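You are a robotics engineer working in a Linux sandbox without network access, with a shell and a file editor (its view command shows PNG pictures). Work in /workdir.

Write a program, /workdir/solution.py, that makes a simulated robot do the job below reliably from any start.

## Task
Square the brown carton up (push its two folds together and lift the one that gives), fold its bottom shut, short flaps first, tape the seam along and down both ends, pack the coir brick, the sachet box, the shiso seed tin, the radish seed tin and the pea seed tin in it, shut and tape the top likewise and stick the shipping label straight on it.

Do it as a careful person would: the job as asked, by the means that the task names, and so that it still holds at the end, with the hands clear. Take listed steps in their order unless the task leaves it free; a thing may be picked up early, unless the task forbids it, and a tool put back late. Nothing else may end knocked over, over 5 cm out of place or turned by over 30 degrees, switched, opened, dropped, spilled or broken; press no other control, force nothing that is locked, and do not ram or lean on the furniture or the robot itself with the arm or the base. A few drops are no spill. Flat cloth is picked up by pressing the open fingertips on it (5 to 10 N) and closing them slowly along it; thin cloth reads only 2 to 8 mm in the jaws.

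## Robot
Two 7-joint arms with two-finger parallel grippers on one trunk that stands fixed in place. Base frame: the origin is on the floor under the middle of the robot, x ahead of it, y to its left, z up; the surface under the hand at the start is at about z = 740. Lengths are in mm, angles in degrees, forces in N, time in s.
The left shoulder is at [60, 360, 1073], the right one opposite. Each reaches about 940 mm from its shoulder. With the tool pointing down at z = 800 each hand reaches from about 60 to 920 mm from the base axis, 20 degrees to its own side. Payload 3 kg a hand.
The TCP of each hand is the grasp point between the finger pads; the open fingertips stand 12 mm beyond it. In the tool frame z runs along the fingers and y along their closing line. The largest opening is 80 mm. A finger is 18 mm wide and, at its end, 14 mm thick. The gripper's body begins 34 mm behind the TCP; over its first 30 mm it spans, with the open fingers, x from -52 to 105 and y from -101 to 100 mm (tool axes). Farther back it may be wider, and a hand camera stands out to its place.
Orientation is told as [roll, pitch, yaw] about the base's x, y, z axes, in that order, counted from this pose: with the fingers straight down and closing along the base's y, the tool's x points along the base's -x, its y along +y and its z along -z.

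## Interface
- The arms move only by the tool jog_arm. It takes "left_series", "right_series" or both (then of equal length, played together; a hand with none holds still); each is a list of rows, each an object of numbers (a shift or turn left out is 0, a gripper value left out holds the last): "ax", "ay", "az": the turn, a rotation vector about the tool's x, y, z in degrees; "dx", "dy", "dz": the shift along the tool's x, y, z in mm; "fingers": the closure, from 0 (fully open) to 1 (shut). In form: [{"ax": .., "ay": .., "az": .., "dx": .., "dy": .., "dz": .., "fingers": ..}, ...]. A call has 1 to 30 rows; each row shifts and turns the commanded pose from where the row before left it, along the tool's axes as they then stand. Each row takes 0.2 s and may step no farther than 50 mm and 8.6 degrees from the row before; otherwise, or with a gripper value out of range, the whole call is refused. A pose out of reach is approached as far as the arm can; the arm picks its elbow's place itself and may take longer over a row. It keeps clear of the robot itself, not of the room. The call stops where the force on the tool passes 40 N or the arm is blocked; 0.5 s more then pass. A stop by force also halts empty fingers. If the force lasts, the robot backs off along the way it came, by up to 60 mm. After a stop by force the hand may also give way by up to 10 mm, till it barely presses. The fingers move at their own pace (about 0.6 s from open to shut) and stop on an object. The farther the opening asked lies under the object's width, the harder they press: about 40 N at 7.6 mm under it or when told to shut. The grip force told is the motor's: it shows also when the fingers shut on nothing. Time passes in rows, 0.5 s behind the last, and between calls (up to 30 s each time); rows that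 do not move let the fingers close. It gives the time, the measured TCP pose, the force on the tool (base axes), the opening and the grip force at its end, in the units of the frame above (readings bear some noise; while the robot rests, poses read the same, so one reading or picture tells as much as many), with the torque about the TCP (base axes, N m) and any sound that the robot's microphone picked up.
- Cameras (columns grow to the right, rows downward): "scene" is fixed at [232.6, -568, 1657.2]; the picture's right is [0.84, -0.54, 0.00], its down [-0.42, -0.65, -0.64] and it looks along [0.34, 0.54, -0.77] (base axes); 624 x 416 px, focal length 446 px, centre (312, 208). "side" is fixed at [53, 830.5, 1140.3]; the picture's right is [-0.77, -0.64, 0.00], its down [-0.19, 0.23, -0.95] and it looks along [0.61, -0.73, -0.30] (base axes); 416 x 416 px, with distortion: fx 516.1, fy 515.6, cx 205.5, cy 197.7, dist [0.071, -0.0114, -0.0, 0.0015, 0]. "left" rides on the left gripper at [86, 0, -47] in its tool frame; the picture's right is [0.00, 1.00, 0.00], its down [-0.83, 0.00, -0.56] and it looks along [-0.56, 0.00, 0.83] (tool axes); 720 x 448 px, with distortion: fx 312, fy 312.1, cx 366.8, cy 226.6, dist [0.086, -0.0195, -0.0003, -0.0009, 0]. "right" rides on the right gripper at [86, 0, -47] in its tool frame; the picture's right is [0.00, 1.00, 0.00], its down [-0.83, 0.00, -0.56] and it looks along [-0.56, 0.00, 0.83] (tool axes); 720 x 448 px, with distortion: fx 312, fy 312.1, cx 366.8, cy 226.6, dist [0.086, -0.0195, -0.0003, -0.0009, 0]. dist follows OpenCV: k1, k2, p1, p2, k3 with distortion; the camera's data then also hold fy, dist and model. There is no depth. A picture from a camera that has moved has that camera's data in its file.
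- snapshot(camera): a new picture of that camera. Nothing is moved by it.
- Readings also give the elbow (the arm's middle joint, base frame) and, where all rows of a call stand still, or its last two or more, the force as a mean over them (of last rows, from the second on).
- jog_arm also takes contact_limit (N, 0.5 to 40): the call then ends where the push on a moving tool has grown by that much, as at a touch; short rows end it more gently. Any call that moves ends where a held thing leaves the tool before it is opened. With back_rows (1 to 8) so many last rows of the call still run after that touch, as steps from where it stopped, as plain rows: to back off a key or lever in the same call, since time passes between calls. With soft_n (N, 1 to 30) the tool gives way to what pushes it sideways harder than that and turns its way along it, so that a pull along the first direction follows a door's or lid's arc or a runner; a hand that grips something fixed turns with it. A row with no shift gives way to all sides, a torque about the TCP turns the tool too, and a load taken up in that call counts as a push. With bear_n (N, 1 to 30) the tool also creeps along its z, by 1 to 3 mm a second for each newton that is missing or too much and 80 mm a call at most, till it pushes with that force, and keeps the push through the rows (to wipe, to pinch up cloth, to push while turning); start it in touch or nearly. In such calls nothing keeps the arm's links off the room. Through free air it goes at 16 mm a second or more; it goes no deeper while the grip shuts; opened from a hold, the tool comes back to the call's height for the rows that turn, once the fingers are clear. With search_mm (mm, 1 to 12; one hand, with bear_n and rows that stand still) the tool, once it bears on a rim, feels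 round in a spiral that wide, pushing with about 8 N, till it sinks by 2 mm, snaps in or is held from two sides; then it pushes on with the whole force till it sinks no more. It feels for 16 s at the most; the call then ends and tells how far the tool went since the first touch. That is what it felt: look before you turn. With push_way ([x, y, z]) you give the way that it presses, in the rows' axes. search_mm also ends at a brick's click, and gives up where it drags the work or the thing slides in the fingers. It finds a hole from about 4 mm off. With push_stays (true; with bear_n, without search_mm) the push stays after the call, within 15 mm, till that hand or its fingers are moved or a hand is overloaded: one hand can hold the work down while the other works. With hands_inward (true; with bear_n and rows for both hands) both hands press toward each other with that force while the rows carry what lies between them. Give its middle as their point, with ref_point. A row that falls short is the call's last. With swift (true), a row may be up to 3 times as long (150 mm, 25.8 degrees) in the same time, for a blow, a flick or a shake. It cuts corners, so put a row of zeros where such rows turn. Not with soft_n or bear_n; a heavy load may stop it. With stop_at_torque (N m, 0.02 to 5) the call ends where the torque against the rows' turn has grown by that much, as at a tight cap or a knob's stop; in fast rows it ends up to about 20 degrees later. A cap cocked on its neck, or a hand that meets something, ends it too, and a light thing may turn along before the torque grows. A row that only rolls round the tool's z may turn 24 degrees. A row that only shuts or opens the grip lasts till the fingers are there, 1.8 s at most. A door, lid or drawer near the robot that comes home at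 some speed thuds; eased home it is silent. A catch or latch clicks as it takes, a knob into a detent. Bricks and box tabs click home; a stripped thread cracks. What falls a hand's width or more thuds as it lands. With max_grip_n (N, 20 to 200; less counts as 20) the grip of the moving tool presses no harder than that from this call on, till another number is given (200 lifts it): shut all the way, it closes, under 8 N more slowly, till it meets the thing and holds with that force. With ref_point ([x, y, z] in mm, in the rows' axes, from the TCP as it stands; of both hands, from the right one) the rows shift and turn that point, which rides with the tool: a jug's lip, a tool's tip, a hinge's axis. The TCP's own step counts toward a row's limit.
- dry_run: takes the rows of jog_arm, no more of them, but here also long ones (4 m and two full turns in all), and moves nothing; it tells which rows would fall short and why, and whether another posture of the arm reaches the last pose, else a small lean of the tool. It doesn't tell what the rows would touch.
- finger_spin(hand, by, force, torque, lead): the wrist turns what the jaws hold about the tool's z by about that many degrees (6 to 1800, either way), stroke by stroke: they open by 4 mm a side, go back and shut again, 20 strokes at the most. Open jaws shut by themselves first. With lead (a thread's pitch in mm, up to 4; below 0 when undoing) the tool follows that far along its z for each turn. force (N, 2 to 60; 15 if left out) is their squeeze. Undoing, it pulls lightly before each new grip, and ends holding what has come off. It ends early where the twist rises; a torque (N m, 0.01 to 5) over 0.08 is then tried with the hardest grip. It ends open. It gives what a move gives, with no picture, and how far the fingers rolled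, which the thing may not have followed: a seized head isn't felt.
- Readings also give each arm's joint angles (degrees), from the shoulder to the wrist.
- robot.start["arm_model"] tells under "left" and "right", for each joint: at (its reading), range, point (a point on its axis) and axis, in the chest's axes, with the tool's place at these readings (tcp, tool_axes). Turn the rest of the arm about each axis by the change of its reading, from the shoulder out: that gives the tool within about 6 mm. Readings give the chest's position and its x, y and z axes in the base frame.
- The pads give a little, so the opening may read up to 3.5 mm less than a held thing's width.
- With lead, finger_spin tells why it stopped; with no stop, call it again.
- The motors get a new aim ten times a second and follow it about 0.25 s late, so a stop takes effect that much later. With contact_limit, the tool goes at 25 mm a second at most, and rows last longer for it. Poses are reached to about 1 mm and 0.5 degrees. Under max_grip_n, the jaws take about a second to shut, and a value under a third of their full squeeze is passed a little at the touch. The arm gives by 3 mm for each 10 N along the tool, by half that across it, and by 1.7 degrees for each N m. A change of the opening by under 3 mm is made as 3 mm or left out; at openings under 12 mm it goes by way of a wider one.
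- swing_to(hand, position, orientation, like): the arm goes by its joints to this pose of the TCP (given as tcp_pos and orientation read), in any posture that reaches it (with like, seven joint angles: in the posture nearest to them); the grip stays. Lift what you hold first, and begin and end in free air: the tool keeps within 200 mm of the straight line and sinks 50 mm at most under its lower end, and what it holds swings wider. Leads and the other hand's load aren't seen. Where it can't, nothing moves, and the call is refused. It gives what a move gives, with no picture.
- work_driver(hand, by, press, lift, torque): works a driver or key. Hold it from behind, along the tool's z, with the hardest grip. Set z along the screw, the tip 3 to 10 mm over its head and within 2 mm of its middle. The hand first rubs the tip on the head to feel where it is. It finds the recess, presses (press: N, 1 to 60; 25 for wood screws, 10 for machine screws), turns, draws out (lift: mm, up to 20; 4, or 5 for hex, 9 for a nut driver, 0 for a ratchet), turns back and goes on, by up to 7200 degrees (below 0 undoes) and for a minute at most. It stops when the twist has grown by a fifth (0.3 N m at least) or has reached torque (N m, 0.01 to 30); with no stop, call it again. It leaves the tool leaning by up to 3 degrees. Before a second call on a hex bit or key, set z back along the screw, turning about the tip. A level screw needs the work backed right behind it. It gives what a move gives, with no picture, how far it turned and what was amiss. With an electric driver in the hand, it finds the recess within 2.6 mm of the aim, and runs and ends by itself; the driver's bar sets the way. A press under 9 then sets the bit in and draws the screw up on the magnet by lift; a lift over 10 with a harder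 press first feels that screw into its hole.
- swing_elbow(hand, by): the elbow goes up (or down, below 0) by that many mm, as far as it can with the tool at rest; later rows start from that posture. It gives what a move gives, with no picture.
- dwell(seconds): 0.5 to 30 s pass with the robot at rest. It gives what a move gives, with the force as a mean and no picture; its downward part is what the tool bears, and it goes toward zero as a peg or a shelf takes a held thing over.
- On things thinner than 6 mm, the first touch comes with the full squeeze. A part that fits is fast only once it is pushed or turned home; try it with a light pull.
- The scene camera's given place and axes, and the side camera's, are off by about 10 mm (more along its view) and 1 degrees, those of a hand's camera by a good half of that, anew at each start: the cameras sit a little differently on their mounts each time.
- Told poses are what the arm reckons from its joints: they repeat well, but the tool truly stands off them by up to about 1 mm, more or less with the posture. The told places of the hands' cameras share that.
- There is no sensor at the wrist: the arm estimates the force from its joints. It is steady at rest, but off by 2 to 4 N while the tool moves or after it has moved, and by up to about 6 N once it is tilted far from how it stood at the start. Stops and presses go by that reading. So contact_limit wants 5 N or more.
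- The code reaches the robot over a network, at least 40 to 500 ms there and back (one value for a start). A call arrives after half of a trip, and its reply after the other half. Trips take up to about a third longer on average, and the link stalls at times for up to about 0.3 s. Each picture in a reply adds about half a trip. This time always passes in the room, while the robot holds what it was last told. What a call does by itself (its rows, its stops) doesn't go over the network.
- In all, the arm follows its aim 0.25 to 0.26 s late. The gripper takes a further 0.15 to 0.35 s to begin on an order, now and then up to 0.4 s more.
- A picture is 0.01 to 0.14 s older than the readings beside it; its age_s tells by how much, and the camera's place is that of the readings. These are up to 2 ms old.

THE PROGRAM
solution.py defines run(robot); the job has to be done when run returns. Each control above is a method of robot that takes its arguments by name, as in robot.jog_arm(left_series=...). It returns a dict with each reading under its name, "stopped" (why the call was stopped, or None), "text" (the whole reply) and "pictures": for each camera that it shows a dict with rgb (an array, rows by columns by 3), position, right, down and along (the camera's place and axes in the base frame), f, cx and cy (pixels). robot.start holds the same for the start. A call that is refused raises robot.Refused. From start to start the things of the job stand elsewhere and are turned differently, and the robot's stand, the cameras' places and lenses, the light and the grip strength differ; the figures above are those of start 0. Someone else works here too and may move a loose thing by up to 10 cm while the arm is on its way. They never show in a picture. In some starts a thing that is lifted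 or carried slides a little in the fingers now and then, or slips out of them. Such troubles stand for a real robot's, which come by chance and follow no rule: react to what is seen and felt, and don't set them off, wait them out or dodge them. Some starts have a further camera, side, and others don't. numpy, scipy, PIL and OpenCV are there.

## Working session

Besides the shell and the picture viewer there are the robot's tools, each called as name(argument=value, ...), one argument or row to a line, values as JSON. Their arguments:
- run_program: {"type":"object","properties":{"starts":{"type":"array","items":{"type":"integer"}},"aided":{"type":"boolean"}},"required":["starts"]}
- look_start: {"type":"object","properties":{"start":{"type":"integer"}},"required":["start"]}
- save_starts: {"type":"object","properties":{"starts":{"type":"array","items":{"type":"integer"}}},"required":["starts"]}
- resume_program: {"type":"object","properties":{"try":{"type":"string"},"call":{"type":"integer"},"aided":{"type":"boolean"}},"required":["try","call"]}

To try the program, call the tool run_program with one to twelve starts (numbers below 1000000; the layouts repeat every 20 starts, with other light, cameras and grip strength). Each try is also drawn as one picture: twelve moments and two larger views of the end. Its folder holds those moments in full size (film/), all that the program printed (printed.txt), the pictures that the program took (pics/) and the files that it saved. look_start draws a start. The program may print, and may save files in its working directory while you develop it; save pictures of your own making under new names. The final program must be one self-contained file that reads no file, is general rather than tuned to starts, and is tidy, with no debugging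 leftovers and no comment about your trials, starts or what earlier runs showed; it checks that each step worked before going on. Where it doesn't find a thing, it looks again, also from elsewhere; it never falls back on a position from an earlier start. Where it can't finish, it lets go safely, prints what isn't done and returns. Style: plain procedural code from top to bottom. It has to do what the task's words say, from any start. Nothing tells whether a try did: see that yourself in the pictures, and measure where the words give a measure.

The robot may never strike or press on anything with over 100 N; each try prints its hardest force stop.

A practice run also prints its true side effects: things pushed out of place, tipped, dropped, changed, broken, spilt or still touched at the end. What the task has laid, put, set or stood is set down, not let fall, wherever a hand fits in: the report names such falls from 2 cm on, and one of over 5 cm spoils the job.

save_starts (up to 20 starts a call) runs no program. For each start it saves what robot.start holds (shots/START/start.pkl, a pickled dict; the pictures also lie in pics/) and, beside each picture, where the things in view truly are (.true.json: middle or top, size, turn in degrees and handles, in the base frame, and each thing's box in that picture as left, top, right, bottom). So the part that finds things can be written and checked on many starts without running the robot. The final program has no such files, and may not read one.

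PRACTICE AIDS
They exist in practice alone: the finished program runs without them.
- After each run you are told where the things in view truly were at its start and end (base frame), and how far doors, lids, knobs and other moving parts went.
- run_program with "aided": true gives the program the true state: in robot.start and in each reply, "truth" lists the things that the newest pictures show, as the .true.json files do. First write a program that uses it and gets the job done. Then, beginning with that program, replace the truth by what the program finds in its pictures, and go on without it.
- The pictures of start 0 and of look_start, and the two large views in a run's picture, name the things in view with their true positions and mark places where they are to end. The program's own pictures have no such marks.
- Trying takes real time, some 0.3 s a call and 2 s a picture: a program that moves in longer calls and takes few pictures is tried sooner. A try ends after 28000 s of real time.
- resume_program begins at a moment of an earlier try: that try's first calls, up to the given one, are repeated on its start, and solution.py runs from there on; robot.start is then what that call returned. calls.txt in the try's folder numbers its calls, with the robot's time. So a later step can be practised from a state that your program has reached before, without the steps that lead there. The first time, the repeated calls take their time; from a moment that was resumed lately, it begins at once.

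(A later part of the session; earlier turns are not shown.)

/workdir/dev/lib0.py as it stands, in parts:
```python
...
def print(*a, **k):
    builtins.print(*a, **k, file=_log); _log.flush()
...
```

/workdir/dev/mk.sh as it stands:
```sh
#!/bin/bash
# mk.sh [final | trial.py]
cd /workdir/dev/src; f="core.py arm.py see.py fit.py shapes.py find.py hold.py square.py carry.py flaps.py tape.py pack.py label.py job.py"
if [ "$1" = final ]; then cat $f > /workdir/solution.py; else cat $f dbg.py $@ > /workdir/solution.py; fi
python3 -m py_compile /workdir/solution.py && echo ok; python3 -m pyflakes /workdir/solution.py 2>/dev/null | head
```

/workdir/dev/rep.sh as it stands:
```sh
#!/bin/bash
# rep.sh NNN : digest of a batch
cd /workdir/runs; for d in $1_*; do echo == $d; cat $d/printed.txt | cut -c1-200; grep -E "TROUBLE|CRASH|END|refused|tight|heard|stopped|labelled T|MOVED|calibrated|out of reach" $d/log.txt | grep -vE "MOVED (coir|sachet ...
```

run_program(
  starts=[406,411,415,416,418,409],
  aided=true,
)

```text
start 406: the program ran to its end; ended at 1794 s after 1138 calls; force stops 0; side effects: none; picture: runs/134_start406/film.png
truly, at the start (base frame, mm): brown carton middle [610.0, 135.0, 742.0], turned -86.0 degrees; coir brick middle [587.0, 495.0, 763.0], turned 10.0 degrees; brown carton inside top [566.0, 132.0, 818.0], turned -86.0 degrees; sachet box middle [604.0, 356.0, 761.0], turned 3.0 degrees; shiso seed tin middle [700.0, 346.0, 766.0], turned -1.0 degrees; radish seed tin middle [689.0, 437.0, 766.0], turned 9.0 degrees; pea seed tin middle [678.0, 528.0, 766.0], turned 19.0 degrees; shipping label middle [649.0, -406.0, 815.0], turned -95.0 degrees; brown carton back bottom flap middle [531.0, -20.0, 751.0], turned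 to 0.0 degrees (shut 90.0, open 0.0); brown carton right bottom flap middle [537.0, -55.0, 744.0], turned to -0.0 degrees (shut 90.0, open 0.0); brown carton back wall middle [620.0, -14.0, 751.0], turned to 178.0 degrees (shut 90.0, open 0.0); brown carton front bottom flap middle [522.0, 130.0, 742.0], turned to 0.0 degrees (shut 90.0, open 0.0); red tape gun middle [630.0, -235.0, 769.0], turned 8.0 degrees; brown carton back top flap middle [708.0, -9.0, 751.0], turned to 0.0 degrees (shut 90.0, open 0.0); brown carton left bottom flap middle [523.0, 165.0, 748.0], turned to 0.0 degrees (shut 90.0, open 0.0); picking board middle [641.0, 431.0, 743.0], turned 7.0 degrees
truly, at the end (base frame, mm): brown carton middle [508.0, 110.0, 792.0], turned 29.0 degrees; coir brick middle [557.0, 76.0, 763.0], turned -150.0 degrees; brown carton inside top [545.0, 43.0, 748.0], turned 29.0 degrees; sachet box middle [504.0, 57.0, 761.0], turned -150.0 degrees; shiso seed tin middle [552.0, -9.0, 766.0], turned -159.0 degrees; radish seed tin middle [525.0, 80.0, 798.0], turned -90.0 degrees; pea seed tin middle [552.0, 33.0, 803.0], turned -83.0 degrees; shipping label middle [564.0, 14.0, 845.0], turned -60.0 degrees; brown carton front top flap middle [526.0, 77.0, 843.0], turned to 90.2 degrees (shut 90.0, open 0.0); brown carton back top flap middle [566.0, 10.0, 843.0], turned to 90.2 degrees (shut 90.0, open 0.0); brown carton left top flap middle [481.0, 8.0, 839.0], turned to 89.9 degrees (shut 90.0, open 0.0); brown carton right top flap middle [611.0, 79.0, 839.0], turned to 89.9 degrees (shut 90.0, open 0.0); brown carton back wall middle [584.0, -23.0, 792.0], turned to 91.0 degrees (shut 90.0, open 0.0); red tape gun middle [624.0, -229.0, 769.0], turned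 3.0 degrees; brown carton left wall middle [448.0, -11.0, 792.0], turned to 89.0 degrees (shut 90.0, open 0.0); brown carton right wall middle [644.0, 98.0, 792.0], turned to 89.0 degrees (shut 90.0, open 0.0)
truly, parts that move: brown carton back bottom flap turns from 90 (shut) to 0 (open) degrees: 0 at the start, -89.5 to 90.3 on the way, 90 at the end; brown carton right bottom flap turns from 90 (shut) to 0 (open) degrees: -0 at the start, -0 to 149 on the way, 89.7 at the end; brown carton back wall turns from 90 (shut) to 0 (open) degrees: 178 at the start, 45 to 178 on the way, 91 at the end; brown carton front bottom flap turns from 90 (shut) to 0 (open) degrees: 0 at the start, -87.9 to 90.3 on the way, 90 at the end; brown carton back top flap turns from 90 (shut) to 0 (open) degrees: 0 at the start, -117.4 to 90.3 on the way, 90.2 at the end; brown carton left bottom flap turns from 90 (shut) to 0 (open) degrees: 0 at the start, 0 to 149.9 on the way, 89.7 at the end; brown carton left wall turns from 90 (shut) to 0 (open) degrees: 2 at the start, 2 to 135 on the way, 89 at the end; brown carton left top flap turns from 90 (shut) to 0 (open) degrees: 0 at the start, -125.1 to 150.3 on the way, 89.9 at the end
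The carton is packed, taped and labelled.

start 411: the program ran to its end; ended at 1869 s after 1124 calls; force stops 0; side effects: none; picture: runs/134_start411/film.png
truly, at the start (base frame, mm): brown carton middle [582.0, 53.0, 742.0], turned -95.0 degrees; coir brick middle [579.0, 254.0, 763.0], turned 98.0 degrees; brown carton inside top [538.0, 56.0, 818.0], turned -95.0 degrees; sachet box middle [719.0, 265.0, 761.0], turned 91.0 degrees; shiso seed tin middle [733.0, 361.0, 766.0], turned 87.0 degrees; radish seed tin middle [642.0, 353.0, 766.0], turned 97.0 degrees; pea seed tin middle [550.0, 346.0, 766.0], turned 107.0 degrees; shipping label middle [660.0, -506.0, 815.0], turned -94.0 degrees; picking board middle [645.0, 305.0, 743.0], turned 95.0 degrees; brown carton back bottom flap middle [481.0, -89.0, 751.0], turned to 0.0 degrees (shut 90.0, open 0.0); brown carton right bottom flap middle [482.0, -125.0, 744.0], turned to -0.0 degrees (shut 90.0, open 0.0); brown carton front bottom flap middle [494.0, 60.0, 742.0], turned to 0.0 degrees (shut 90.0, open 0.0); brown carton left wall middle [585.0, 88.0, 748.0], turned to 2.0 degrees (shut 90.0, open 0.0); brown carton left bottom flap middle [501.0, 95.0, 748.0], turned to 0.0 degrees (shut 90.0, open 0.0); brown carton back wall middle [570.0, -97.0, 751.0], turned to 178.0 degrees (shut 90.0, open 0.0); brown carton right wall middle [567.0, -132.0, 744.0], turned to 2.0 degrees (shut 90.0, open 0.0)
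truly, at the end (base frame, mm): brown carton middle [527.0, 18.0, 792.0], turned 28.0 degrees; coir brick middle [574.0, -16.0, 763.0], turned 29.0 degrees; brown carton inside top [563.0, -50.0, 748.0], turned 28.0 degrees; sachet box middle [522.0, -36.0, 761.0], turned 29.0 degrees; shiso seed tin middle [568.0, -101.0, 766.0], turned -72.0 degrees; radish seed tin middle [542.0, -11.0, 798.0], turned -10.0 degrees; pea seed tin middle [570.0, -59.0, 803.0], turned 2.0 degrees; shipping label middle [582.0, -76.0, 845.0], turned -62.0 degrees; brown carton back top flap middle [584.0, -82.0, 843.0], turned to 90.2 degrees (shut 90.0, open 0.0); brown carton front top flap middle [545.0, -16.0, 843.0], turned to 90.2 degrees (shut 90.0, open 0.0); brown carton left top flap middle [499.0, -83.0, 839.0], turned to 89.9 degrees (shut 90.0, open 0.0); red tape gun middle [606.0, -319.0, 769.0], turned 13.0 degrees; brown carton right top flap middle [630.0, -15.0, 839.0], turned to 89.9 degrees (shut 90.0, open 0.0); brown carton back wall middle [602.0, -116.0, 792.0], turned to 91.2 degrees (shut 90.0, open 0.0); brown carton left wall middle [465.0, -101.0, 792.0], turned to 88.8 degrees (shut 90.0, open 0.0); brown carton right wall middle [663.0, 3.0, 792.0], turned to 88.8 degrees (shut 90.0, open 0.0)
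truly, parts that move: brown carton back bottom flap turns from 90 (shut) to 0 (open) degrees: 0 at the start, -88.7 to 90.3 on the way, 90 at the end; brown carton right bottom flap turns from 90 (shut) to 0 (open) degrees: -0 at the start, -0 to 148.9 on the way, 89.7 at the end; brown carton front bottom flap turns from 90 (shut) to 0 (open) degrees: 0 at the start, -87.8 to 90.3 on the way, 90 at the end; brown carton left wall turns from 90 (shut) to 0 (open) degrees: 2 at the start, 2 to 135 on the way, 88.8 at the end; brown carton left bottom flap turns from 90 (shut) to 0 (open) degrees: 0 at the start, 0 to 148.2 on the way, 89.7 at the end; brown carton back wall turns from 90 (shut) to 0 (open) degrees: 178 at the start, 45 to 178 on the way, 91.2 at the end; brown carton right wall turns from 90 (shut) to 0 (open) degrees: 2 at the start, 2 to 135 on the way, 88.8 at the end; brown carton back top flap turns from 90 (shut) to 0 (open) degrees: 0 at the start, -116.7 to 90.3 on the way, 90.2 at the end
The carton is packed, taped and labelled.

start 415: the program ran to its end; ended at 1778 s after 1068 calls; force stops 0; side effects: none; picture: runs/134_start415/film.png
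truly, at the start (base frame, mm): brown carton middle [503.0, 77.0, 742.0], turned -94.0 degrees; coir brick middle [672.0, 338.0, 763.0], turned -168.0 degrees; brown carton inside top [459.0, 81.0, 818.0], turned -94.0 degrees; sachet box middle [650.0, 476.0, 761.0], turned -175.0 degrees; shiso seed tin middle [554.0, 483.0, 766.0], turned -179.0 degrees; radish seed tin middle [569.0, 392.0, 766.0], turned -169.0 degrees; pea seed tin middle [583.0, 301.0, 766.0], turned -159.0 degrees; shipping label middle [621.0, -471.0, 815.0], turned -79.0 degrees; brown carton back wall middle [493.0, -72.0, 751.0], turned to 178.0 degrees (shut 90.0, open 0.0); brown carton back bottom flap middle [404.0, -66.0, 751.0], turned to 0.0 degrees (shut 90.0, open 0.0); brown carton right wall middle [490.0, -107.0, 744.0], turned to 2.0 degrees (shut 90.0, open 0.0); brown carton back top flap middle [581.0, -78.0, 751.0], turned to 0.0 degrees (shut 90.0, open 0.0); brown carton right bottom flap middle [406.0, -101.0, 744.0], turned to -0.0 degrees (shut 90.0, open 0.0); brown carton front bottom flap middle [415.0, 84.0, 742.0], turned to 0.0 degrees (shut 90.0, open 0.0); brown carton left wall middle [506.0, 113.0, 748.0], turned to 2.0 degrees (shut 90.0, open 0.0); brown carton front top flap middle [592.0, 71.0, 742.0], turned to 0.0 degrees (shut 90.0, open 0.0)
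truly, at the end (base frame, mm): brown carton middle [513.0, 61.0, 792.0], turned 29.0 degrees; coir brick middle [561.0, 28.0, 763.0], turned 30.0 degrees; brown carton inside top [550.0, -6.0, 748.0], turned 29.0 degrees; sachet box middle [509.0, 8.0, 761.0], turned 30.0 degrees; shiso seed tin middle [555.0, -57.0, 766.0], turned 21.0 degrees; radish seed tin middle [530.0, 33.0, 798.0], turned 92.0 degrees; pea seed tin middle [559.0, -16.0, 803.0], turned 96.0 degrees; shipping label middle [571.0, -34.0, 845.0], turned -61.0 degrees; brown carton front top flap middle [532.0, 28.0, 843.0], turned to 90.2 degrees (shut 90.0, open 0.0); brown carton back top flap middle [572.0, -38.0, 843.0], turned to 90.2 degrees (shut 90.0, open 0.0); brown carton left top flap middle [487.0, -40.0, 839.0], turned to 89.9 degrees (shut 90.0, open 0.0); red tape gun middle [550.0, -282.0, 769.0], turned 11.0 degrees; brown carton right top flap middle [617.0, 29.0, 839.0], turned to 89.9 degrees (shut 90.0, open 0.0); brown carton back wall middle [590.0, -72.0, 792.0], turned to 91.6 degrees (shut 90.0, open 0.0); brown carton left wall middle [454.0, -59.0, 792.0], turned to 88.4 degrees (shut 90.0, open 0.0); brown carton right wall middle [650.0, 48.0, 792.0], turned to 88.4 degrees (shut 90.0, open 0.0)
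truly, parts that move: brown carton back wall turns from 90 (shut) to 0 (open) degrees: 178 at the start, 45 to 178 on the way, 91.6 at the end; brown carton back bottom flap turns from 90 (shut) to 0 (open) degrees: 0 at the start, -88.6 to 90.3 on the way, 90 at the end; brown carton right wall turns from 90 (shut) to 0 (open) degrees: 2 at the start, 2 to 135 on the way, 88.4 at the end; brown carton back top flap turns from 90 (shut) to 0 (open) degrees: 0 at the start, -113.8 to 90.3 on the way, 90.2 at the end; brown carton right bottom flap turns from 90 (shut) to 0 (open) degrees: -0 at the start, -0 to 152.5 on the way, 89.7 at the end; brown carton front bottom flap turns from 90 (shut) to 0 (open) degrees: 0 at the start, -88.7 to 90.3 on the way, 90 at the end; brown carton left wall turns from 90 (shut) to 0 (open) degrees: 2 at the start, 2 to 135 on the way, 88.4 at the end; brown carton front top flap turns from 90 (shut) to 0 (open) degrees: 0 at the start, -119.1 to 90.3 on the way, 90.2 at the end
The carton is packed, taped and labelled.

start 416: the program ran to its end; ended at 1722 s after 1040 calls; force stops 0; side effects: none; picture: runs/134_start416/film.png
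truly, at the start (base frame, mm): brown carton middle [560.0, 105.0, 742.0], turned -90.0 degrees; coir brick middle [514.0, 429.0, 763.0], turned 44.0 degrees; brown carton inside top [515.0, 105.0, 818.0], turned -90.0 degrees; sachet box middle [606.0, 323.0, 761.0], turned 37.0 degrees; shiso seed tin middle [691.0, 368.0, 766.0], turned 33.0 degrees; radish seed tin middle [631.0, 438.0, 766.0], turned 43.0 degrees; pea seed tin middle [571.0, 507.0, 766.0], turned 53.0 degrees; shipping label middle [622.0, -400.0, 815.0], turned -90.0 degrees; picking board middle [595.0, 406.0, 743.0], turned 41.0 degrees; brown carton back top flap middle [649.0, -45.0, 751.0], turned to 0.0 degrees (shut 90.0, open 0.0); brown carton back wall middle [560.0, -45.0, 751.0], turned to 178.0 degrees (shut 90.0, open 0.0); brown carton back bottom flap middle [471.0, -45.0, 751.0], turned to 0.0 degrees (shut 90.0, open 0.0); brown carton front top flap middle [649.0, 105.0, 742.0], turned to 0.0 degrees (shut 90.0, open 0.0); brown carton left top flap middle [645.0, 140.0, 748.0], turned to 0.0 degrees (shut 90.0, open 0.0); brown carton right bottom flap middle [475.0, -80.0, 744.0], turned to -0.0 degrees (shut 90.0, open 0.0); brown carton left wall middle [560.0, 140.0, 748.0], turned to 2.0 degrees (shut 90.0, open 0.0)
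truly, at the end (base frame, mm): brown carton middle [517.0, 107.0, 792.0], turned 29.0 degrees; coir brick middle [566.0, 74.0, 763.0], turned 30.0 degrees; brown carton inside top [554.0, 39.0, 748.0], turned 29.0 degrees; sachet box middle [512.0, 53.0, 761.0], turned -150.0 degrees; shiso seed tin middle [559.0, -12.0, 766.0], turned -126.0 degrees; radish seed tin middle [533.0, 77.0, 798.0], turned -62.0 degrees; pea seed tin middle [564.0, 31.0, 803.0], turned -49.0 degrees; shipping label middle [574.0, 13.0, 845.0], turned -62.0 degrees; brown carton front top flap middle [535.0, 73.0, 843.0], turned to 90.2 degrees (shut 90.0, open 0.0); brown carton back top flap middle [576.0, 7.0, 843.0], turned to 90.2 degrees (shut 90.0, open 0.0); brown carton left top flap middle [491.0, 6.0, 839.0], turned to 89.9 degrees (shut 90.0, open 0.0); brown carton right top flap middle [621.0, 75.0, 839.0], turned to 89.9 degrees (shut 90.0, open 0.0); red tape gun middle [591.0, -230.0, 769.0], turned 1.0 degrees; brown carton back wall middle [595.0, -26.0, 792.0], turned to 91.7 degrees (shut 90.0, open 0.0); brown carton left wall middle [458.0, -14.0, 792.0], turned to 88.3 degrees (shut 90.0, open 0.0); brown carton right wall middle [654.0, 94.0, 792.0], turned to 88.3 degrees (shut 90.0, open 0.0)
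truly, parts that move: brown carton back top flap turns from 90 (shut) to 0 (open) degrees: 0 at the start, -116.8 to 90.3 on the way, 90.2 at the end; brown carton back wall turns from 90 (shut) to 0 (open) degrees: 178 at the start, 45 to 178 on the way, 91.7 at the end; brown carton back bottom flap turns from 90 (shut) to 0 (open) degrees: 0 at the start, -88.9 to 90.3 on the way, 90 at the end; brown carton front top flap turns from 90 (shut) to 0 (open) degrees: 0 at the start, -118.1 to 90.3 on the way, 90.2 at the end; brown carton left top flap turns from 90 (shut) to 0 (open) degrees: 0 at the start, -125.8 to 148.8 on the way, 89.9 at the end; brown carton right bottom flap turns from 90 (shut) to 0 (open) degrees: -0 at the start, -0 to 151.4 on the way, 89.7 at the end; brown carton left wall turns from 90 (shut) to 0 (open) degrees: 2 at the start, 2 to 135 on the way, 88.3 at the end; brown carton left bottom flap turns from 90 (shut) to 0 (open) degrees: 0 at the start, 0 to 149.5 on the way, 89.7 at the end
The carton is packed, taped and labelled.

start 418: the program ran to its end; ended at 1657 s after 956 calls; force stops 0; side effects: none; picture: runs/134_start418/film.png
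truly, at the start (base frame, mm): brown carton middle [545.0, 11.0, 742.0], turned -68.0 degrees; coir brick middle [680.0, 253.0, 763.0], turned 164.0 degrees; brown carton inside top [503.0, -5.0, 818.0], turned -68.0 degrees; sachet box middle [726.0, 385.0, 761.0], turned 157.0 degrees; shiso seed tin middle [644.0, 437.0, 766.0], turned 153.0 degrees; radish seed tin middle [614.0, 350.0, 766.0], turned 163.0 degrees; pea seed tin middle [584.0, 262.0, 766.0], turned 173.0 degrees; shipping label middle [621.0, -509.0, 815.0], turned -85.0 degrees; brown carton back wall middle [600.0, -128.0, 751.0], turned to 178.0 degrees (shut 90.0, open 0.0); brown carton back bottom flap middle [517.0, -161.0, 751.0], turned to 0.0 degrees (shut 90.0, open 0.0); brown carton right bottom flap middle [534.0, -192.0, 744.0], turned to -0.0 degrees (shut 90.0, open 0.0); brown carton back top flap middle [682.0, -96.0, 751.0], turned to 0.0 degrees (shut 90.0, open 0.0); red tape gun middle [601.0, -328.0, 769.0], turned 9.0 degrees; brown carton front bottom flap middle [462.0, -22.0, 742.0], turned to 0.0 degrees (shut 90.0, open 0.0); brown carton left wall middle [532.0, 44.0, 748.0], turned to 2.0 degrees (shut 90.0, open 0.0); brown carton front top flap middle [627.0, 44.0, 742.0], turned to 0.0 degrees (shut 90.0, open 0.0)
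truly, at the end (base frame, mm): brown carton middle [507.0, 8.0, 792.0], turned 29.0 degrees; coir brick middle [557.0, -25.0, 763.0], turned 31.0 degrees; brown carton inside top [545.0, -59.0, 748.0], turned 29.0 degrees; sachet box middle [506.0, -46.0, 761.0], turned 32.0 degrees; shiso seed tin middle [552.0, -110.0, 766.0], turned 3.0 degrees; radish seed tin middle [526.0, -22.0, 798.0], turned 59.0 degrees; pea seed tin middle [555.0, -70.0, 803.0], turned 73.0 degrees; shipping label middle [568.0, -86.0, 845.0], turned -59.0 degrees; brown carton front top flap middle [526.0, -25.0, 843.0], turned to 90.2 degrees (shut 90.0, open 0.0); brown carton back top flap middle [569.0, -90.0, 843.0], turned to 90.2 degrees (shut 90.0, open 0.0); brown carton left top flap middle [482.0, -92.0, 839.0], turned to 89.9 degrees (shut 90.0, open 0.0); brown carton right top flap middle [613.0, -23.0, 839.0], turned to 89.9 degrees (shut 90.0, open 0.0); red tape gun middle [598.0, -329.0, 769.0], turned 9.0 degrees; brown carton back wall middle [587.0, -123.0, 792.0], turned to 92.5 degrees (shut 90.0, open 0.0); brown carton left wall middle [450.0, -112.0, 792.0], turned to 87.5 degrees (shut 90.0, open 0.0); brown carton right wall middle [645.0, -3.0, 792.0], turned to 87.5 degrees (shut 90.0, open 0.0)
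truly, parts that move: brown carton back wall turns from 90 (shut) to 0 (open) degrees: 178 at the start, 45 to 178 on the way, 92.5 at the end; brown carton back bottom flap turns from 90 (shut) to 0 (open) degrees: 0 at the start, -89 to 90.3 on the way, 90 at the end; brown carton right bottom flap turns from 90 (shut) to 0 (open) degrees: -0 at the start, -0 to 151.1 on the way, 89.7 at the end; brown carton back top flap turns from 90 (shut) to 0 (open) degrees: 0 at the start, -114.3 to 90.3 on the way, 90.2 at the end; brown carton front bottom flap turns from 90 (shut) to 0 (open) degrees: 0 at the start, -89 to 90.3 on the way, 90 at the end; brown carton left wall turns from 90 (shut) to 0 (open) degrees: 2 at the start, 2 to 135 on the way, 87.5 at the end; brown carton front top flap turns from 90 (shut) to 0 (open) degrees: 0 at the start, -119 to 90.3 on the way, 90.2 at the end; brown carton left top flap turns from 90 (shut) to 0 (open) degrees: 0 at the start, -127.4 to 150.6 on the way, 89.9 at the end
The carton is packed, taped and labelled.

start 409: the program ran to its end; ended at 1647 s after 997 calls; force stops 0; side effects: none; picture: runs/134_start409/film.png
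truly, at the start (base frame, mm): brown carton middle [460.0, -45.0, 742.0], turned -90.0 degrees; coir brick middle [443.0, 349.0, 763.0], turned 25.0 degrees; brown carton inside top [415.0, -45.0, 818.0], turned -90.0 degrees; sachet box middle [496.0, 220.0, 761.0], turned 18.0 degrees; shiso seed tin middle [591.0, 235.0, 766.0], turned 14.0 degrees; radish seed tin middle [556.0, 320.0, 766.0], turned 24.0 degrees; pea seed tin middle [521.0, 406.0, 766.0], turned 34.0 degrees; shipping label middle [522.0, -550.0, 815.0], turned -90.0 degrees; picking board middle [512.0, 302.0, 743.0], turned 22.0 degrees; carton leaflet middle [785.0, -340.0, 873.0], turned -90.0 degrees; brown carton back top flap middle [549.0, -195.0, 751.0], turned to 0.0 degrees (shut 90.0, open 0.0); brown carton back wall middle [460.0, -195.0, 751.0], turned to 178.0 degrees (shut 90.0, open 0.0); brown carton front top flap middle [549.0, -45.0, 742.0], turned to 0.0 degrees (shut 90.0, open 0.0); brown carton right wall middle [460.0, -230.0, 744.0], turned to 2.0 degrees (shut 90.0, open 0.0); brown carton left top flap middle [545.0, -10.0, 748.0], turned to 0.0 degrees (shut 90.0, open 0.0); red tape gun middle [505.0, -400.0, 769.0], turned 10.0 degrees
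truly, at the end (base frame, mm): brown carton middle [503.0, -45.0, 792.0], turned 28.0 degrees; coir brick middle [551.0, -79.0, 763.0], turned 29.0 degrees; brown carton inside top [539.0, -113.0, 748.0], turned 28.0 degrees; sachet box middle [500.0, -98.0, 761.0], turned -151.0 degrees; shiso seed tin middle [545.0, -164.0, 766.0], turned -144.0 degrees; radish seed tin middle [520.0, -74.0, 798.0], turned -71.0 degrees; pea seed tin middle [549.0, -123.0, 803.0], turned -66.0 degrees; shipping label middle [557.0, -142.0, 845.0], turned -62.0 degrees; brown carton front top flap middle [521.0, -79.0, 843.0], turned to 90.2 degrees (shut 90.0, open 0.0); brown carton back top flap middle [560.0, -145.0, 843.0], turned to 90.2 degrees (shut 90.0, open 0.0); red tape gun middle [494.0, -389.0, 769.0], turned 0.0 degrees; brown carton left top flap middle [475.0, -146.0, 839.0], turned to 89.9 degrees (shut 90.0, open 0.0); brown carton right top flap middle [606.0, -78.0, 839.0], turned to 89.9 degrees (shut 90.0, open 0.0); brown carton back wall middle [577.0, -179.0, 792.0], turned to 91.3 degrees (shut 90.0, open 0.0); brown carton left wall middle [441.0, -164.0, 792.0], turned to 88.7 degrees (shut 90.0, open 0.0); brown carton right wall middle [639.0, -60.0, 792.0], turned to 88.7 degrees (shut 90.0, open 0.0)
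truly, parts that move: brown carton back top flap turns from 90 (shut) to 0 (open) degrees: 0 at the start, -116.3 to 90.3 on the way, 90.2 at the end; brown carton back wall turns from 90 (shut) to 0 (open) degrees: 178 at the start, 45 to 178 on the way, 91.3 at the end; brown carton front top flap turns from 90 (shut) to 0 (open) degrees: 0 at the start, -116.8 to 90.3 on the way, 90.2 at the end; brown carton right wall turns from 90 (shut) to 0 (open) degrees: 2 at the start, 2 to 135 on the way, 88.7 at the end; brown carton left top flap turns from 90 (shut) to 0 (open) degrees: 0 at the start, -126.7 to 153.4 on the way, 89.9 at the end; brown carton right bottom flap turns from 90 (shut) to 0 (open) degrees: -0 at the start, -0 to 152.2 on the way, 89.7 at the end; brown carton back bottom flap turns from 90 (shut) to 0 (open) degrees: 0 at the start, -89.9 to 90.3 on the way, 90 at the end; brown carton right top flap turns from 90 (shut) to 0 (open) degrees: -0 at the start, -125.9 to 152.9 on the way, 89.9 at the end
The carton is packed, taped and labelled.
```

```bash
cd /workdir/dev; ./rep.sh 134 20
```

```text
== 134_start406
The carton is packed, taped and labelled.
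 #32 calibrated [ 2.7 -0.6 -3.3  0.1 -0.   0.3] 0.56
 #32 calibrated [ 0.2 -1.7 -0.2  0.2  0.8  0.1] 0.44
 #513 ['stopped in row 5 (left hand): the held thing left the tool; the commanded pose is now the measured one']
 #513 TROUBLE stopped in row 5 (left hand): the held thing left the tool; the commanded pose is now the measured one [('pack', 1677), ('follow', 858), ('go', 189), ('move', 182)] L [585.9 500.  928.3] [-1.5  2.1  0.6] R [ 530.  -184.6 1075. ] [ 0.6  0.9 -0.7]
 #892 ['stopped in row 3 (right hand): the held thing left the tool; the commanded pose is now the measured one']
 #892 TROUBLE stopped in row 3 (right hand): the held thing left the tool; the commanded pose is now the measured one [('tape_half', 1459), ('follow', 858), ('go', 189), ('move', 182)] L [517.7  74.2 851.4] [ 0.5 -0.7  1.3] R [ 580.  -248.4  872.4] [-0.6 -1.7 
#1138 labelled True q 1.05 {'centre': [564.0, 14.0, 845.0], 'yaw': -60.0, 'tilt': 0}
#1138 END t=1793 cpu 106
== 134_start409
The carton is packed, taped and labelled.
 #41 calibrated [-1.1 -2.3 -1.8 -0.1 -0.4  0.3] 0.48
 #41 calibrated [ 0.2 -2.   1.6  0.1  0.2  0. ] 0.53
#997 labelled True q 1.05 {'centre': [557.0, -142.0, 845.0], 'yaw': -62.0, 'tilt': 0}
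#997 END t=1647 cpu 75
== 134_start411
The carton is packed, taped and labelled.
 #32 calibrated [-2.5 -6.   0.1  0.5  0.4  0.1] 0.54
 #32 calibrated [ 1.1  3.2  2.2 -0.4  0.6  0.4] 0.44
 #531 ['stopped in row 3 (left hand): the held thing left the tool; the commanded pose is now the measured one']
 #531 TROUBLE stopped in row 3 (left hand): the held thing left the tool; the commanded pose is now the measured one [('pack', 1677), ('follow', 858), ('go', 189), ('move', 182)] L [734.5 357.  877.3] [-0.9  0.1  0.4] R [ 538.9 -278.7 1075. ] [-0.3  0.2 -1.3]
 #580 ['stopped in row 1 (left hand): the held thing left the tool; the commanded pose is now the measured one']
 #580 TROUBLE stopped in row 1 (left hand): the held thing left the tool; the commanded pose is now the measured one [('pack', 1677), ('follow', 858), ('go', 189), ('move', 182)] L [735.4 356.8 813.5] [-1.3  0.7  0.7] R [ 535.9 -275.7 1075. ] [ 1.3  0.  -1.5]
 #626 TROUBLE the shiso seed tin has been moved [('pack', 1676), ('take', 850), ('look_closely', 830)] L [735.4 352.2 830.1] [-2.6 -0.2  0.8] R [ 535.8 -275.6 1075. ] [ 0.7  0.8 -1.3]
 #744 ['stopped in row 4 (left hand): the held thing left the tool; the commanded pose is now the measured one']
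 #744 TROUBLE stopped in row 4 (left hand): the held thing left the tool; the commanded pose is now the measured one [('pack', 1677), ('follow', 858), ('go', 189), ('move', 182)] L [554.7 349.4 900.7] [-0.4 -1.7 -0.1] R [ 537. -275. 1075.] [2.9 0.3 0.5]
#1124 labelled True q 0.97 {'centre': [582.0, -76.0, 845.0], 'yaw': -62.0, 'tilt': 0}
#1124 END t=1869 cpu 87
== 134_start415
The carton is packed, taped and labelled.
 #32 calibrated [-4.4  4.8 -6.5  0.6 -0.4  0.3] 0.55
 #32 calibrated [-1.2 -1.2 -6.5  0.5  0.6  0.1] 0.48
 #469 TROUBLE the coir brick has been moved [('pack', 1676), ('take', 850), ('look_closely', 830)] L [672.  343.2 824.1] [-4.1 -1.9  0. ] R [ 532.8 -238.1 1075. ] [-1.6  0.5  1. ]
 #566 ['stopped in row 5 (left hand): the held thing left the tool; the commanded pose is now the measured one']
 #566 TROUBLE stopped in row 5 (left hand): the held thing left the tool; the commanded pose is now the measured one [('pack', 1677), ('follow', 858), ('go', 189), ('move', 182)] L [650.3 480.3 930. ] [-2.8 -1.6 -0.3] R [ 531.4 -238.9 1075. ] [-1.9  0.5  1.6]
#1068 labelled True q 0.87 {'centre': [571.0, -34.0, 845.0], 'yaw': -61.0, 'tilt': 0}
#1068 END t=1778 cpu 86
== 134_start416
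The carton is packed, taped and labelled.
 #34 calibrated [ 2.1 -8.3 -4.9 -0.   0.3  0.4] 0.54
 #34 calibrated [  0.1  -5.3 -12.7   0.4   0.2   0.4] 0.54
 #517 ['stopped in row 3 (left hand): the held thing left the tool; the commanded pose is now the measured one']
 #517 TROUBLE stopped in row 3 (left hand): the held thing left the tool; the commanded pose is now the measured one [('pack', 1676), ('take', 852), ('go', 189), ('move', 182)] L [607.9 318.7 800.1] [-0.3  1.5  1.4] R [ 530.3 -191.  1075. ] [-0.8  0.3 -1.2]
#1040 labelled True q 1.05 {'centre': [574.0, 13.0, 845.0], 'yaw': -62.0, 'tilt': 0}
#1040 END t=1722 cpu 71
== 134_start418
The carton is packed, taped and labelled.
 #32 calibrated [-1.5 -3.2 -0.1  0.5 -0.2 -0.2] 0.48
 #32 calibrated [-5.3  2.1 14.3  0.2  0.3  0.2] 0.44
#956 labelled True q 1.05 {'centre': [568.0, -86.0, 845.0], 'yaw': -59.0, 'tilt': 0}
#956 END t=1657 cpu 69
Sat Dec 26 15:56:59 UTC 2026
```

View /workdir/runs/134_start406/film.png

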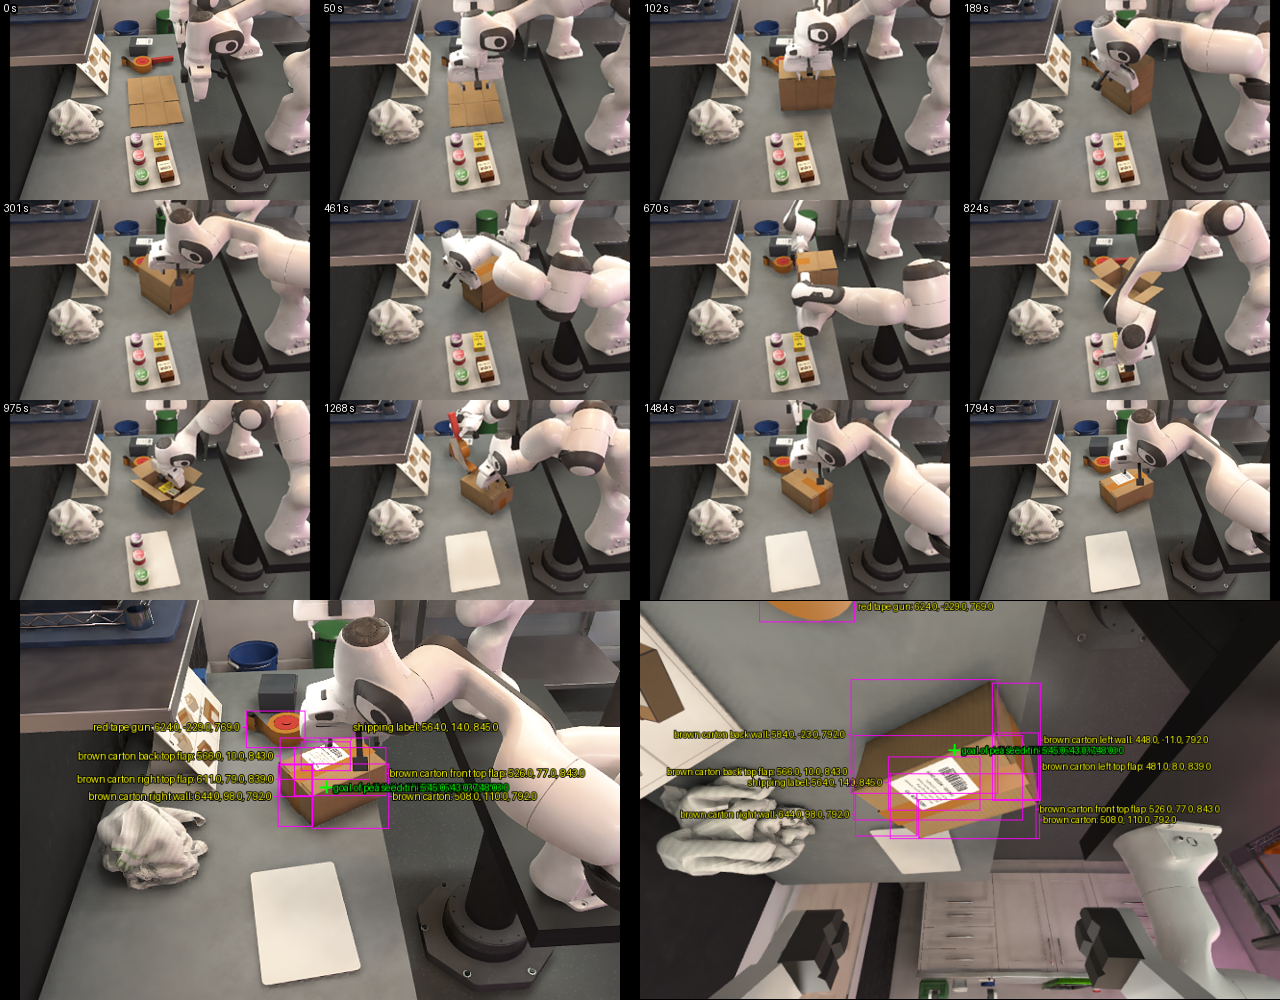

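```bash
cd /workdir/runs; ls 134_start406/film 134_start406/pics | head -60; sed -n '/#892/,/#960/p' 134_start406/log.txt | cut -c1-220 | head -30
```

```text
134_start406/film:
00_0s.png
01_50s.png
02_102s.png
03_189s.png
04_301s.png
05_461s.png
06_670s.png
07_824s.png
08_975s.png
09_1268s.png
10_1484s.png
11_1794s.png

134_start406/pics:
000_left.json
000_left.png
000_right.json
000_right.png
000_scene.json
000_scene.png
000_side.json
000_side.png
007_left.json
007_left.png
008_right.json
008_right.png
014_left.json
014_left.png
015_right.json
015_right.png
017_left.json
017_left.png
019_right.json
019_right.png
021_left.json
021_left.png
022_right.json
022_right.png
025_left.json
025_left.png
026_right.json
026_right.png
028_left.json
028_left.png
029_right.json
029_right.png
036_left.json
036_left.png
038_right.json
038_right.png
045_left.json
045_left.png
046_right.json
046_right.png
051_left.json
051_left.png
052_right.json
052_right.png
065_left.json
 #892 ['stopped in row 3 (right hand): the held thing left the tool; the commanded pose is now the measured one']
 #892 TROUBLE stopped in row 3 (right hand): the held thing left the tool; the commanded pose is now the measured one [('tape_half', 1459), ('follow', 858), ('go', 189), ('move', 182)] L [517.7  74.2 851.4] [ 0.5 -0.7  1
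#893 let_go t=1409
#905 carton upright [544.4  40.8 -51.5  -1.4  90.   90.   82.9  90. ] true [603.0, 89.0, 792.0] -51.0/90 baT=90 frT=90 leB=90 leT=90 riT=90
#905 taped share 0.23
#905 tape_half t=1426
 #905 look_for_gun t=1426
 #926 gun [ 603.5 -269.4   17.7  769.8   -1.     0.2] [1.34, 1.34, 0.71, 0.68, 0.58, 0.55, 0.38, 0.35] true [[604.0, -270.0, 769.0], 18.0, 0]
 #926 slide_gun 1.0 t=1453
 #935 look_for_gun t=1482
 #956 gun [ 624.4 -226.7    3.   769.4   -0.8    0.3] [1.37, 1.35, 0.71, 0.68, 0.52, 0.4, 0.36, 0.2] true [[625.0, -228.0, 769.0], 3.0, 0]
 #956 drag_gun t=1508
  #962 found tape gun q 1.01 [ 625.3 -227.     3. ] err [ 0.3  1.  -0. ]
  #965 close look red q 0.58 [0.3 0.5 0.3]
  #971 found tape gun q 1.03 [ 623.9 -227.4    3.1] err [-0.1  0.6  0.1]
 #978 carton upright [544.5  40.7 -51.5  -1.4  90.   90.   82.8  90. ] true [603.0, 89.0, 792.0] -51.0/90 baT=90 frT=90 leT=90 riT=90
 #991 found tape gun q 1.02 [ 624.1 -227.7    3.1] err [0.1 0.3 0.1]
 #994 close look red q 0.60 [ 1.8 -0.5 -0.1]
 #1013 felt -6.0 [ 3.7 -2.  -4.7] FL [-2.3  1.3 17.1]
 #1025 felt -3.0 [-0.2 -0.4  3.4] FL [-1.4  0.9 16.5]
#1041 carton upright [544.8  40.4 -51.4  -1.5  90.   90.   82.9  90. ] true [604.0, 89.0, 792.0] -51.0/90 baT=90 frT=90 leB=90 leT=90 riT=90
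#1041 labelled False q 0.00 {'centre': [649.0, -406.0, 815.0], 'yaw': -95.0, 'tilt': 0}
#1041 stick_label t=1652
 #1041 swivel 30 t=1652
  #1052 MOVED sachet box [524.0, 81.0, 761.0] 168.0 -> [504.0, 57.0, 761.0] -150.0 7
 #1061 carton upright [546.   44.1  29.9  -0.8  87.5  86.5  83.6  90. ] true [508.0, 110.0, 792.0] 29.0/90 baT=90 frT=90 leT=90 riT=90
 #1070 found label q 1.03 [ 649.6 -406.1   -5. ] err [ 0.6 -0.1  0. ]
 #1085 slide [0.4 0.3 1.6] q 0.72
#1138 carton upright [546.4  43.9  29.7  -0.8  86.9  86.6  83.   90. ] true [508.0, 110.0, 792.0] 29.0/90 baT=90 frT=90 leT=90 riT=90
#1138 labelled True q 1.05 {'centre': [564.0, 14.0, 845.0], 'yaw': -60.0, 'tilt': 0}
```

```bash
cd /workdir/dev; ./mk.sh final; cat > lint.py <<'E'
import ast, re, collections
src = open('/workdir/solution.py').read(); tree = ast.parse(src)
loads = collections.Counter(n.id for n in ast.walk(tree) if isinstance(n, ast.Name) and isinstance(n.ctx, ast.Load))
for n in tree.body:
    names = [n.name] if isinstance(n, (ast.FunctionDef, ast.ClassDef)) else [x.id for t in getattr(n, 'targets', []) for x in ast.walk(t) if isinstance(x, ast.Name)] + [a.asname or a.name for a in getattr(n, 'names', [])]
    for name in names:
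        if not loads[name]: print('unused global', name)
for f in ast.walk(tree):
    if isinstance(f, ast.FunctionDef):
        l = {n.id for n in ast.walk(f) if isinstance(n, ast.Name) and isinstance(n.ctx, ast.Load)}
        s = {n.id for n in ast.walk(f) if isinstance(n, ast.Name) and isinstance(n.ctx, ast.Store)} | {a.arg for a in f.args.args}
        if s - l - {'_'}: print('unused in', f.name, s - l - {'_'})
keys = collections.Counter(re.findall(r"S\['([a-z ]+)'\]", src)); print({k: v for k, v in keys.items() if v < 3})
import builtins
defined = {n.id for n in ast.walk(tree) if isinstance(n, ast.Name) and isinstance(n.ctx, ast.Store)} | {n.name for n in ast.walk(tree) if isinstance(n, (ast.FunctionDef, ast.ClassDef, ast.ExceptHandler))} | {n.arg for n in ast.walk(tree) if isinstance(n, ast.arg)} | {a.asname or a.name for n in ast.walk(tree) if isinstance(n, (ast.Import, ast.ImportFrom)) for a in n.names}
print('undefined', set(loads) - defined - set(dir(builtins)))
print(len(src.splitlines()), 'lines; longest', max(map(len, src.splitlines())), '; over 140:', sum(len(l) > 140 for l in src.splitlines()))
E
python3 lint.py
```

```text
ok
unused global least_squares
unused global run
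{'dead ends': 2, 'chest': 1, 'bottom up': 1, 'upright': 2, 'flat': 1, 'label': 1}
undefined set()
1838 lines; longest 177 ; over 140: 22
```

```bash
cd /workdir/dev; awk 'length > 135 {print FILENAME":"FNR": "length": "$0}' src/{core,arm,see,fit,shapes,find,hold,square,carry,flaps,tape,pack,label,job}.py; python3 - <<'E'
import cv2, numpy as np
for shp in (1,0,2),(0,5,2):
    try: print(cv2.remap(np.zeros((10,10),np.float32), np.zeros(shp,np.float32), None, cv2.INTER_LINEAR))
    except Exception as e: print('err', str(e)[:100])
E
cat vh.py | head -40
```

```text
src/arm.py:23: 144:     """Moves the joint angles to a pose by least steps, as the arm does. Gives them, what each set misses by and how far it is from singular."""
src/arm.py:47: 177:     """Degrees to each joint's limit and to where the arm has got stuck, then half the mm to the mast, the other arm's column, the table, the shelf and the other arm's balls."""
src/arm.py:57: 145:     return np.column_stack([np.minimum(q - low, high - q), stuck, np.column_stack([mast.min(1), column.min(1), table, shelf.min(1), apart]) / 2])
src/arm.py:61: 161:     """Follows a list of poses from many postures, while the other hand follows another. Gives the joint angles along the way and each posture's least leeway."""
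src/arm.py:69: 144:     for pose, other in [(poses[0], others[0])] + [(between(a, b, t), between(c, d, t)) for a, b, c, d in legs for t in fractions(a, b, 50, 10)]:
src/arm.py:130: 161:     return V(np.clip(x, 440 + 60 * max(pose[1][0, 2], 0), 620), S['centre'][1] + SIDE[hand] * max(SIDE[hand] * (y - S['centre'][1]), 250), max(z, 1030)), pose[1]
src/arm.py:140: 137:     """Brings a hand to the first of these poses, in a posture from which it can follow them all while the other hand follows its own."""
src/fit.py:27: 153:         view['likeness'][colour] = np.prod([np.clip(np.minimum(value - low, high - value) / blur + 0.5, 0, 1) for value, (low, high), blur in ranges], 0)
src/fit.py:84: 144:         return [(parts, view, colour) for parts, colour in [(t['shape'](*f), t['colour']) for t, f in zip(things, figures)] for view in cameras]
src/fit.py:93: 140:         slopes = np.column_stack([misses(change + 0.01 * step) - miss if step @ spread else 0 * miss for step in np.eye(len(guess))]) / 0.01
src/fit.py:125: 136:         return sum(sample(likeness(view, thing['colour']) * view['seen'], px).mean(1) for view, px in zip(views, pixels)) / (seen + 0.3)
src/fit.py:137: 140:     """Finds a thing near where it is guessed to be. Gives how well it fits, near 1 if well, and its figures: x, y, heading and any more."""
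src/shapes.py:50: 149:     parts = [block((-50.5, 50.5), (-78.5, 78.5), (0, 226)), block((-126.5, 126.5), (-78.5, 78.5), (4, 222)), block((-123, 123), (-73, 73), (0, 226))]
src/shapes.py:66: 138: COIR_END = np.vstack([block((-25.7, 25.7), (24, 49.7), (33,)), block((-25.7, 25.7), (49.7,), (0.5,))])  # what shows beside the paper band
src/find.py:48: 140:     """Brings a hand through the first two poses of a way that depends on where a thing is, till it is seen to stay there. Gives the way."""
src/find.py:67: 150:     return np.median(np.concatenate([sample(view['rgb'], project(view, grid))[sample(view['seen'], project(view, grid)) > 0.9] for view in views]), 0)
src/find.py:74: 140:     things, guesses = zip((LOOKS['flat'], carton_guess('flat')), *[(thing, figures) for thing, quality, figures in found if quality > FITS])
src/find.py:100: 148:     find('left', 'picking board', np.mean([S['at'][name] for name in GOODS], 0) * V(1, 1, 0) + V(0, 0, S['at']['sachet box'][2]), views['left'], 60)
src/find.py:146: 146:             ready_both([[(S['centre'] + V(shift, 230 * SIDE[hand], 1075), Rx(-20 * SIDE[hand]) @ Rz(-90 * SIDE[hand]) @ DOWN) for hand in HANDS]])
src/find.py:149: 147:             quality, figures, form = max((locate_carton(form, S['views'], *scope) for form in {S['form'], *new_forms}), key=lambda found: found[0])
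src/find.py:152: 149:                 S.update(centre=V(x, y, 0), heading=nearest(heading, -5, 180), skew=skew, flaps=np.minimum(flaps, 90), form=form, top=TOPS.get(form))
src/square.py:29: 136:     return off_board(at + np.vstack([block((-38, -31, -24, 24, 31, 38), (210,), (0,)), block(range(-125, 126, 5), (185,), (0,))])).min()
src/carry.py:9: 138:     """Both hands' poses with their fingertips gap mm off the carton's long walls, round a place. At roll 0 the cameras are underneath."""
src/flaps.py:20: 137:         hinge = (112 * out + (S['top'] - 5.75) * up if pair is SHORT else 77 * out + (S['top'] - 1.75) * up) + off[0] * out + off[1] * up
src/flaps.py:54: 147:                [on_flaps(pair, to * share, 55, lean * 5 / 6) for share in (0.75, 0.4)] + [on_flaps(pair, to * 0.3, 60, lean * 2 / 3, 1, (25, 90))])
src/flaps.py:61: 140:     stroke = [on_flaps(SHORT, angle, np.interp(angle, [30, 90, 150], [60, 44, 35]), 14) for angle in np.arange(155, start - 1, -7.75)[::-1]]
src/tape.py:11: 140: GUN_MARKS = [block(range(-145, -30, 22), (-17.5,), (0,)), disc(*ROLL, 42)[::2], ROLLER + block((0,), (0,), (-12, 12))]  # inside those parts
src/tape.py:39: 140:     way = approach('right', 'tape gun', 44, lambda gun: [raised(on_gun(gun, TAIL), up) for up in (250, 170, 0)] + [last, raised(last, 100)])
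src/tape.py:72: 136:     look = dict(shape=lambda *figures: fallen(GUN_PARTS, *figures), colour='red to orange', clear=0.55, spread=V(20, 20, 10, 10, 8, 20))
src/tape.py:131: 144:     """Slides the gun to a berth by the way that is least crowded, under the fingertips or, if it lies free on its side plate, by its handle."""
src/tape.py:251: 142:         stroke = [gun_at(box, x, top + z, lean) for x, z, lean in ((130, -56, 48), (130, 0, 48), (105, 12, 20), (-10, 12, 20), (100, 60, 30))]
src/pack.py:14: 147: HAND = [(0, 9, 54, 12), (0, 22, 102, -34), (66, 46, 22, -45), (0, 52, 52, -105)]  # fingers, body, camera, wrist: middle x, half x, half y, front z
src/pack.py:43: 137:     heading = max(figures[2] + V(0, 180), key=lambda heading: coverage(laid([lid], *figures[:2], heading), views, LOOKS[name]['colour']))
src/pack.py:52: 142:     for guess, viewpoints in (S['at'][name], VIEWPOINTS), (S['centre'] + V(0, 90, 0), LOW_VIEWPOINTS), (S['at']['picking board'], VIEWPOINTS):
src/pack.py:76: 137:     return min(np.maximum.reduce([abs(x - middle) - half_x, abs(y) - half_y, z - front]).min() for middle, half_x, half_y, front in HAND)
src/pack.py:89: 137:     """Of the grips within reach on a good at this place, the one that keeps best off the obstacles. Gives its pose, heading and lean."""
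src/pack.py:95: 138:     grips = [((V(*at[:2], ground(*at[:2]) + 27), Rz(heading) @ Ry(lean) @ DOWN), heading, lean) for heading in headings for lean in leans]
src/label.py:24: 136:         way = [pinch(label, *at) for at in ((-31, 150, 40), (-31, 120, 40), (-31, -1, 40), (-31, -1), (-29, 22), (-29, 70), (-29, 150))]
src/label.py:42: 157:     held = dict(LOOKS['label'], spread=V(8, 8, 10, 4), shape=lambda x, y, heading, slope: [laid([LABEL], 41 + x, y, heading)[0] @ (axes @ Ry(slope)).T + at])
src/job.py:22: 144:          ('turning it over', turn_carton_over), ('packing the goods', pack_goods), ('folding its top', fold_top), ('taping its top', tape_seam),
src/job.py:28: 137:     S.update(robot=robot, reply=robot.start, model=robot.start['arm_model'], chest=V(*robot.start['chest position']), shelf=515, grey={},
src/job.py:29: 158:              form='flat', centre=V(520, 0, 0), heading=10, skew=0, flaps=np.zeros(4), carrying=False, pinching=False, packed=set(), astray=set(), upturned={})
err OpenCV(4.12.0) /io/opencv/modules/imgproc/src/imgwarp.cpp:1703: error: (-215:Assertion failed) !_map
err OpenCV(4.12.0) /io/opencv/modules/imgproc/src/imgwarp.cpp:1703: error: (-215:Assertion failed) !_map
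import warnings; warnings.filterwarnings('ignore')
# offline vision harness
import os; os.environ['OMP_NUM_THREADS']='1'; os.environ['OPENBLAS_NUM_THREADS']='1'
import pickle, glob, sys, time
for _f in ('core', 'see', 'fit', 'shapes', 'find', 'tape', 'pack', 'label'):
    if os.path.exists('/workdir/dev/src/%s.py' % _f): exec(compile(open('/workdir/dev/src/%s.py' % _f).read(), _f, 'exec'))
cv2.setNumThreads(1)
np.set_printoptions(precision=1, suppress=True, linewidth=200)
def trace(*a): pass
S['at'] = {}; S['camera error'] = {h: np.zeros(6) for h in HANDS}; S['grey'] = {h: np.ones(3) for h in HANDS}
def load(path, hand=None):
    p = pickle.load(open(path, 'rb'))
    st = p['state']
    hand = min(HANDS, key=lambda h: np.linalg.norm(st[h][0] + st[h][1] @ V(86, 0, -47) - p['position']))
    name = os.path.basename(path)
    w = p.get('opening')
    if w is None:
        w = 80 if name.startswith(('sv', 'label')) else 44 if name.startswith('gunnear') else 22 if name.startswith(('grip', 'near', 'back')) else 52 if name.startswith(('held', 'in')) else 70
        if name.startswith(('box', 'done')) and p['rgb'][370:400, 350:385].mean() < 0.45 * np.median(p['rgb'][:100, 300:420]): w = 0
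    S['reply'] = {hand + '_tcp_pos': st[hand][0], hand + '_orientation': Rot.from_matrix(st[hand][1] @ DOWN).as_euler('xyz', degrees=True), hand + '_gripper_width': w}
    v = corrected(develop(hand, p), S['camera error'][hand]); v['truth'] = {t['name']: t for t in p['truth'] or []}; v['all'] = p['all']; v['state'] = st; v['path'] = path
    return v
def use(run):
    c = pickle.load(open(run + '/cal2.pkl', 'rb')); S['camera error'] = c['camera error']; S['grey'] = c['grey']
SURVEYS = sorted(glob.glob('/workdir/runs/09[67]_start1??'))
FULL = sorted(glob.glob('/workdir/runs/09[45]_start*'))
def draw(v, parts, colour=None, z=2, crop=True):
    im = np.clip(v['rgb'] / S['grey'][v['hand']] * 110, 0, 255).astype(np.uint8)[:, :, ::-1]
    im = cv2.resize(im, None, fx=z, fy=z, interpolation=cv2.INTER_CUBIC)
    b, n, px, ok, _ = edges(parts, v, colour, 3)
    P = project(v, b @ np.concatenate(parts))
    for p, q, o in zip(P, px, ok):
        good = o > 0 and np.linalg.norm(p - q) < 1.3
        cv2.circle(im, tuple(np.int32((p + .5) * z - .5 + .5)), 1, (0, 255, 0) if good else (255, 0, 255), -1)
    if crop and len(P):
        lo = np.maximum(P.min(0) - 25, 0).astype(int) * z; hi = (P.max(0) + 25).astype(int) * z
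        im = im[lo[1]:hi[1], lo[0]:hi[0]]
    return im
def show(ims, cols=4, w=480):
    ims = [cv2.resize(i, None, fx=min(w / i.shape[1], w * .8 / i.shape[0]), fy=min(w / i.shape[1], w * .8 / i.shape[0]), interpolation=cv2.INTER_AREA) for i in ims]
```

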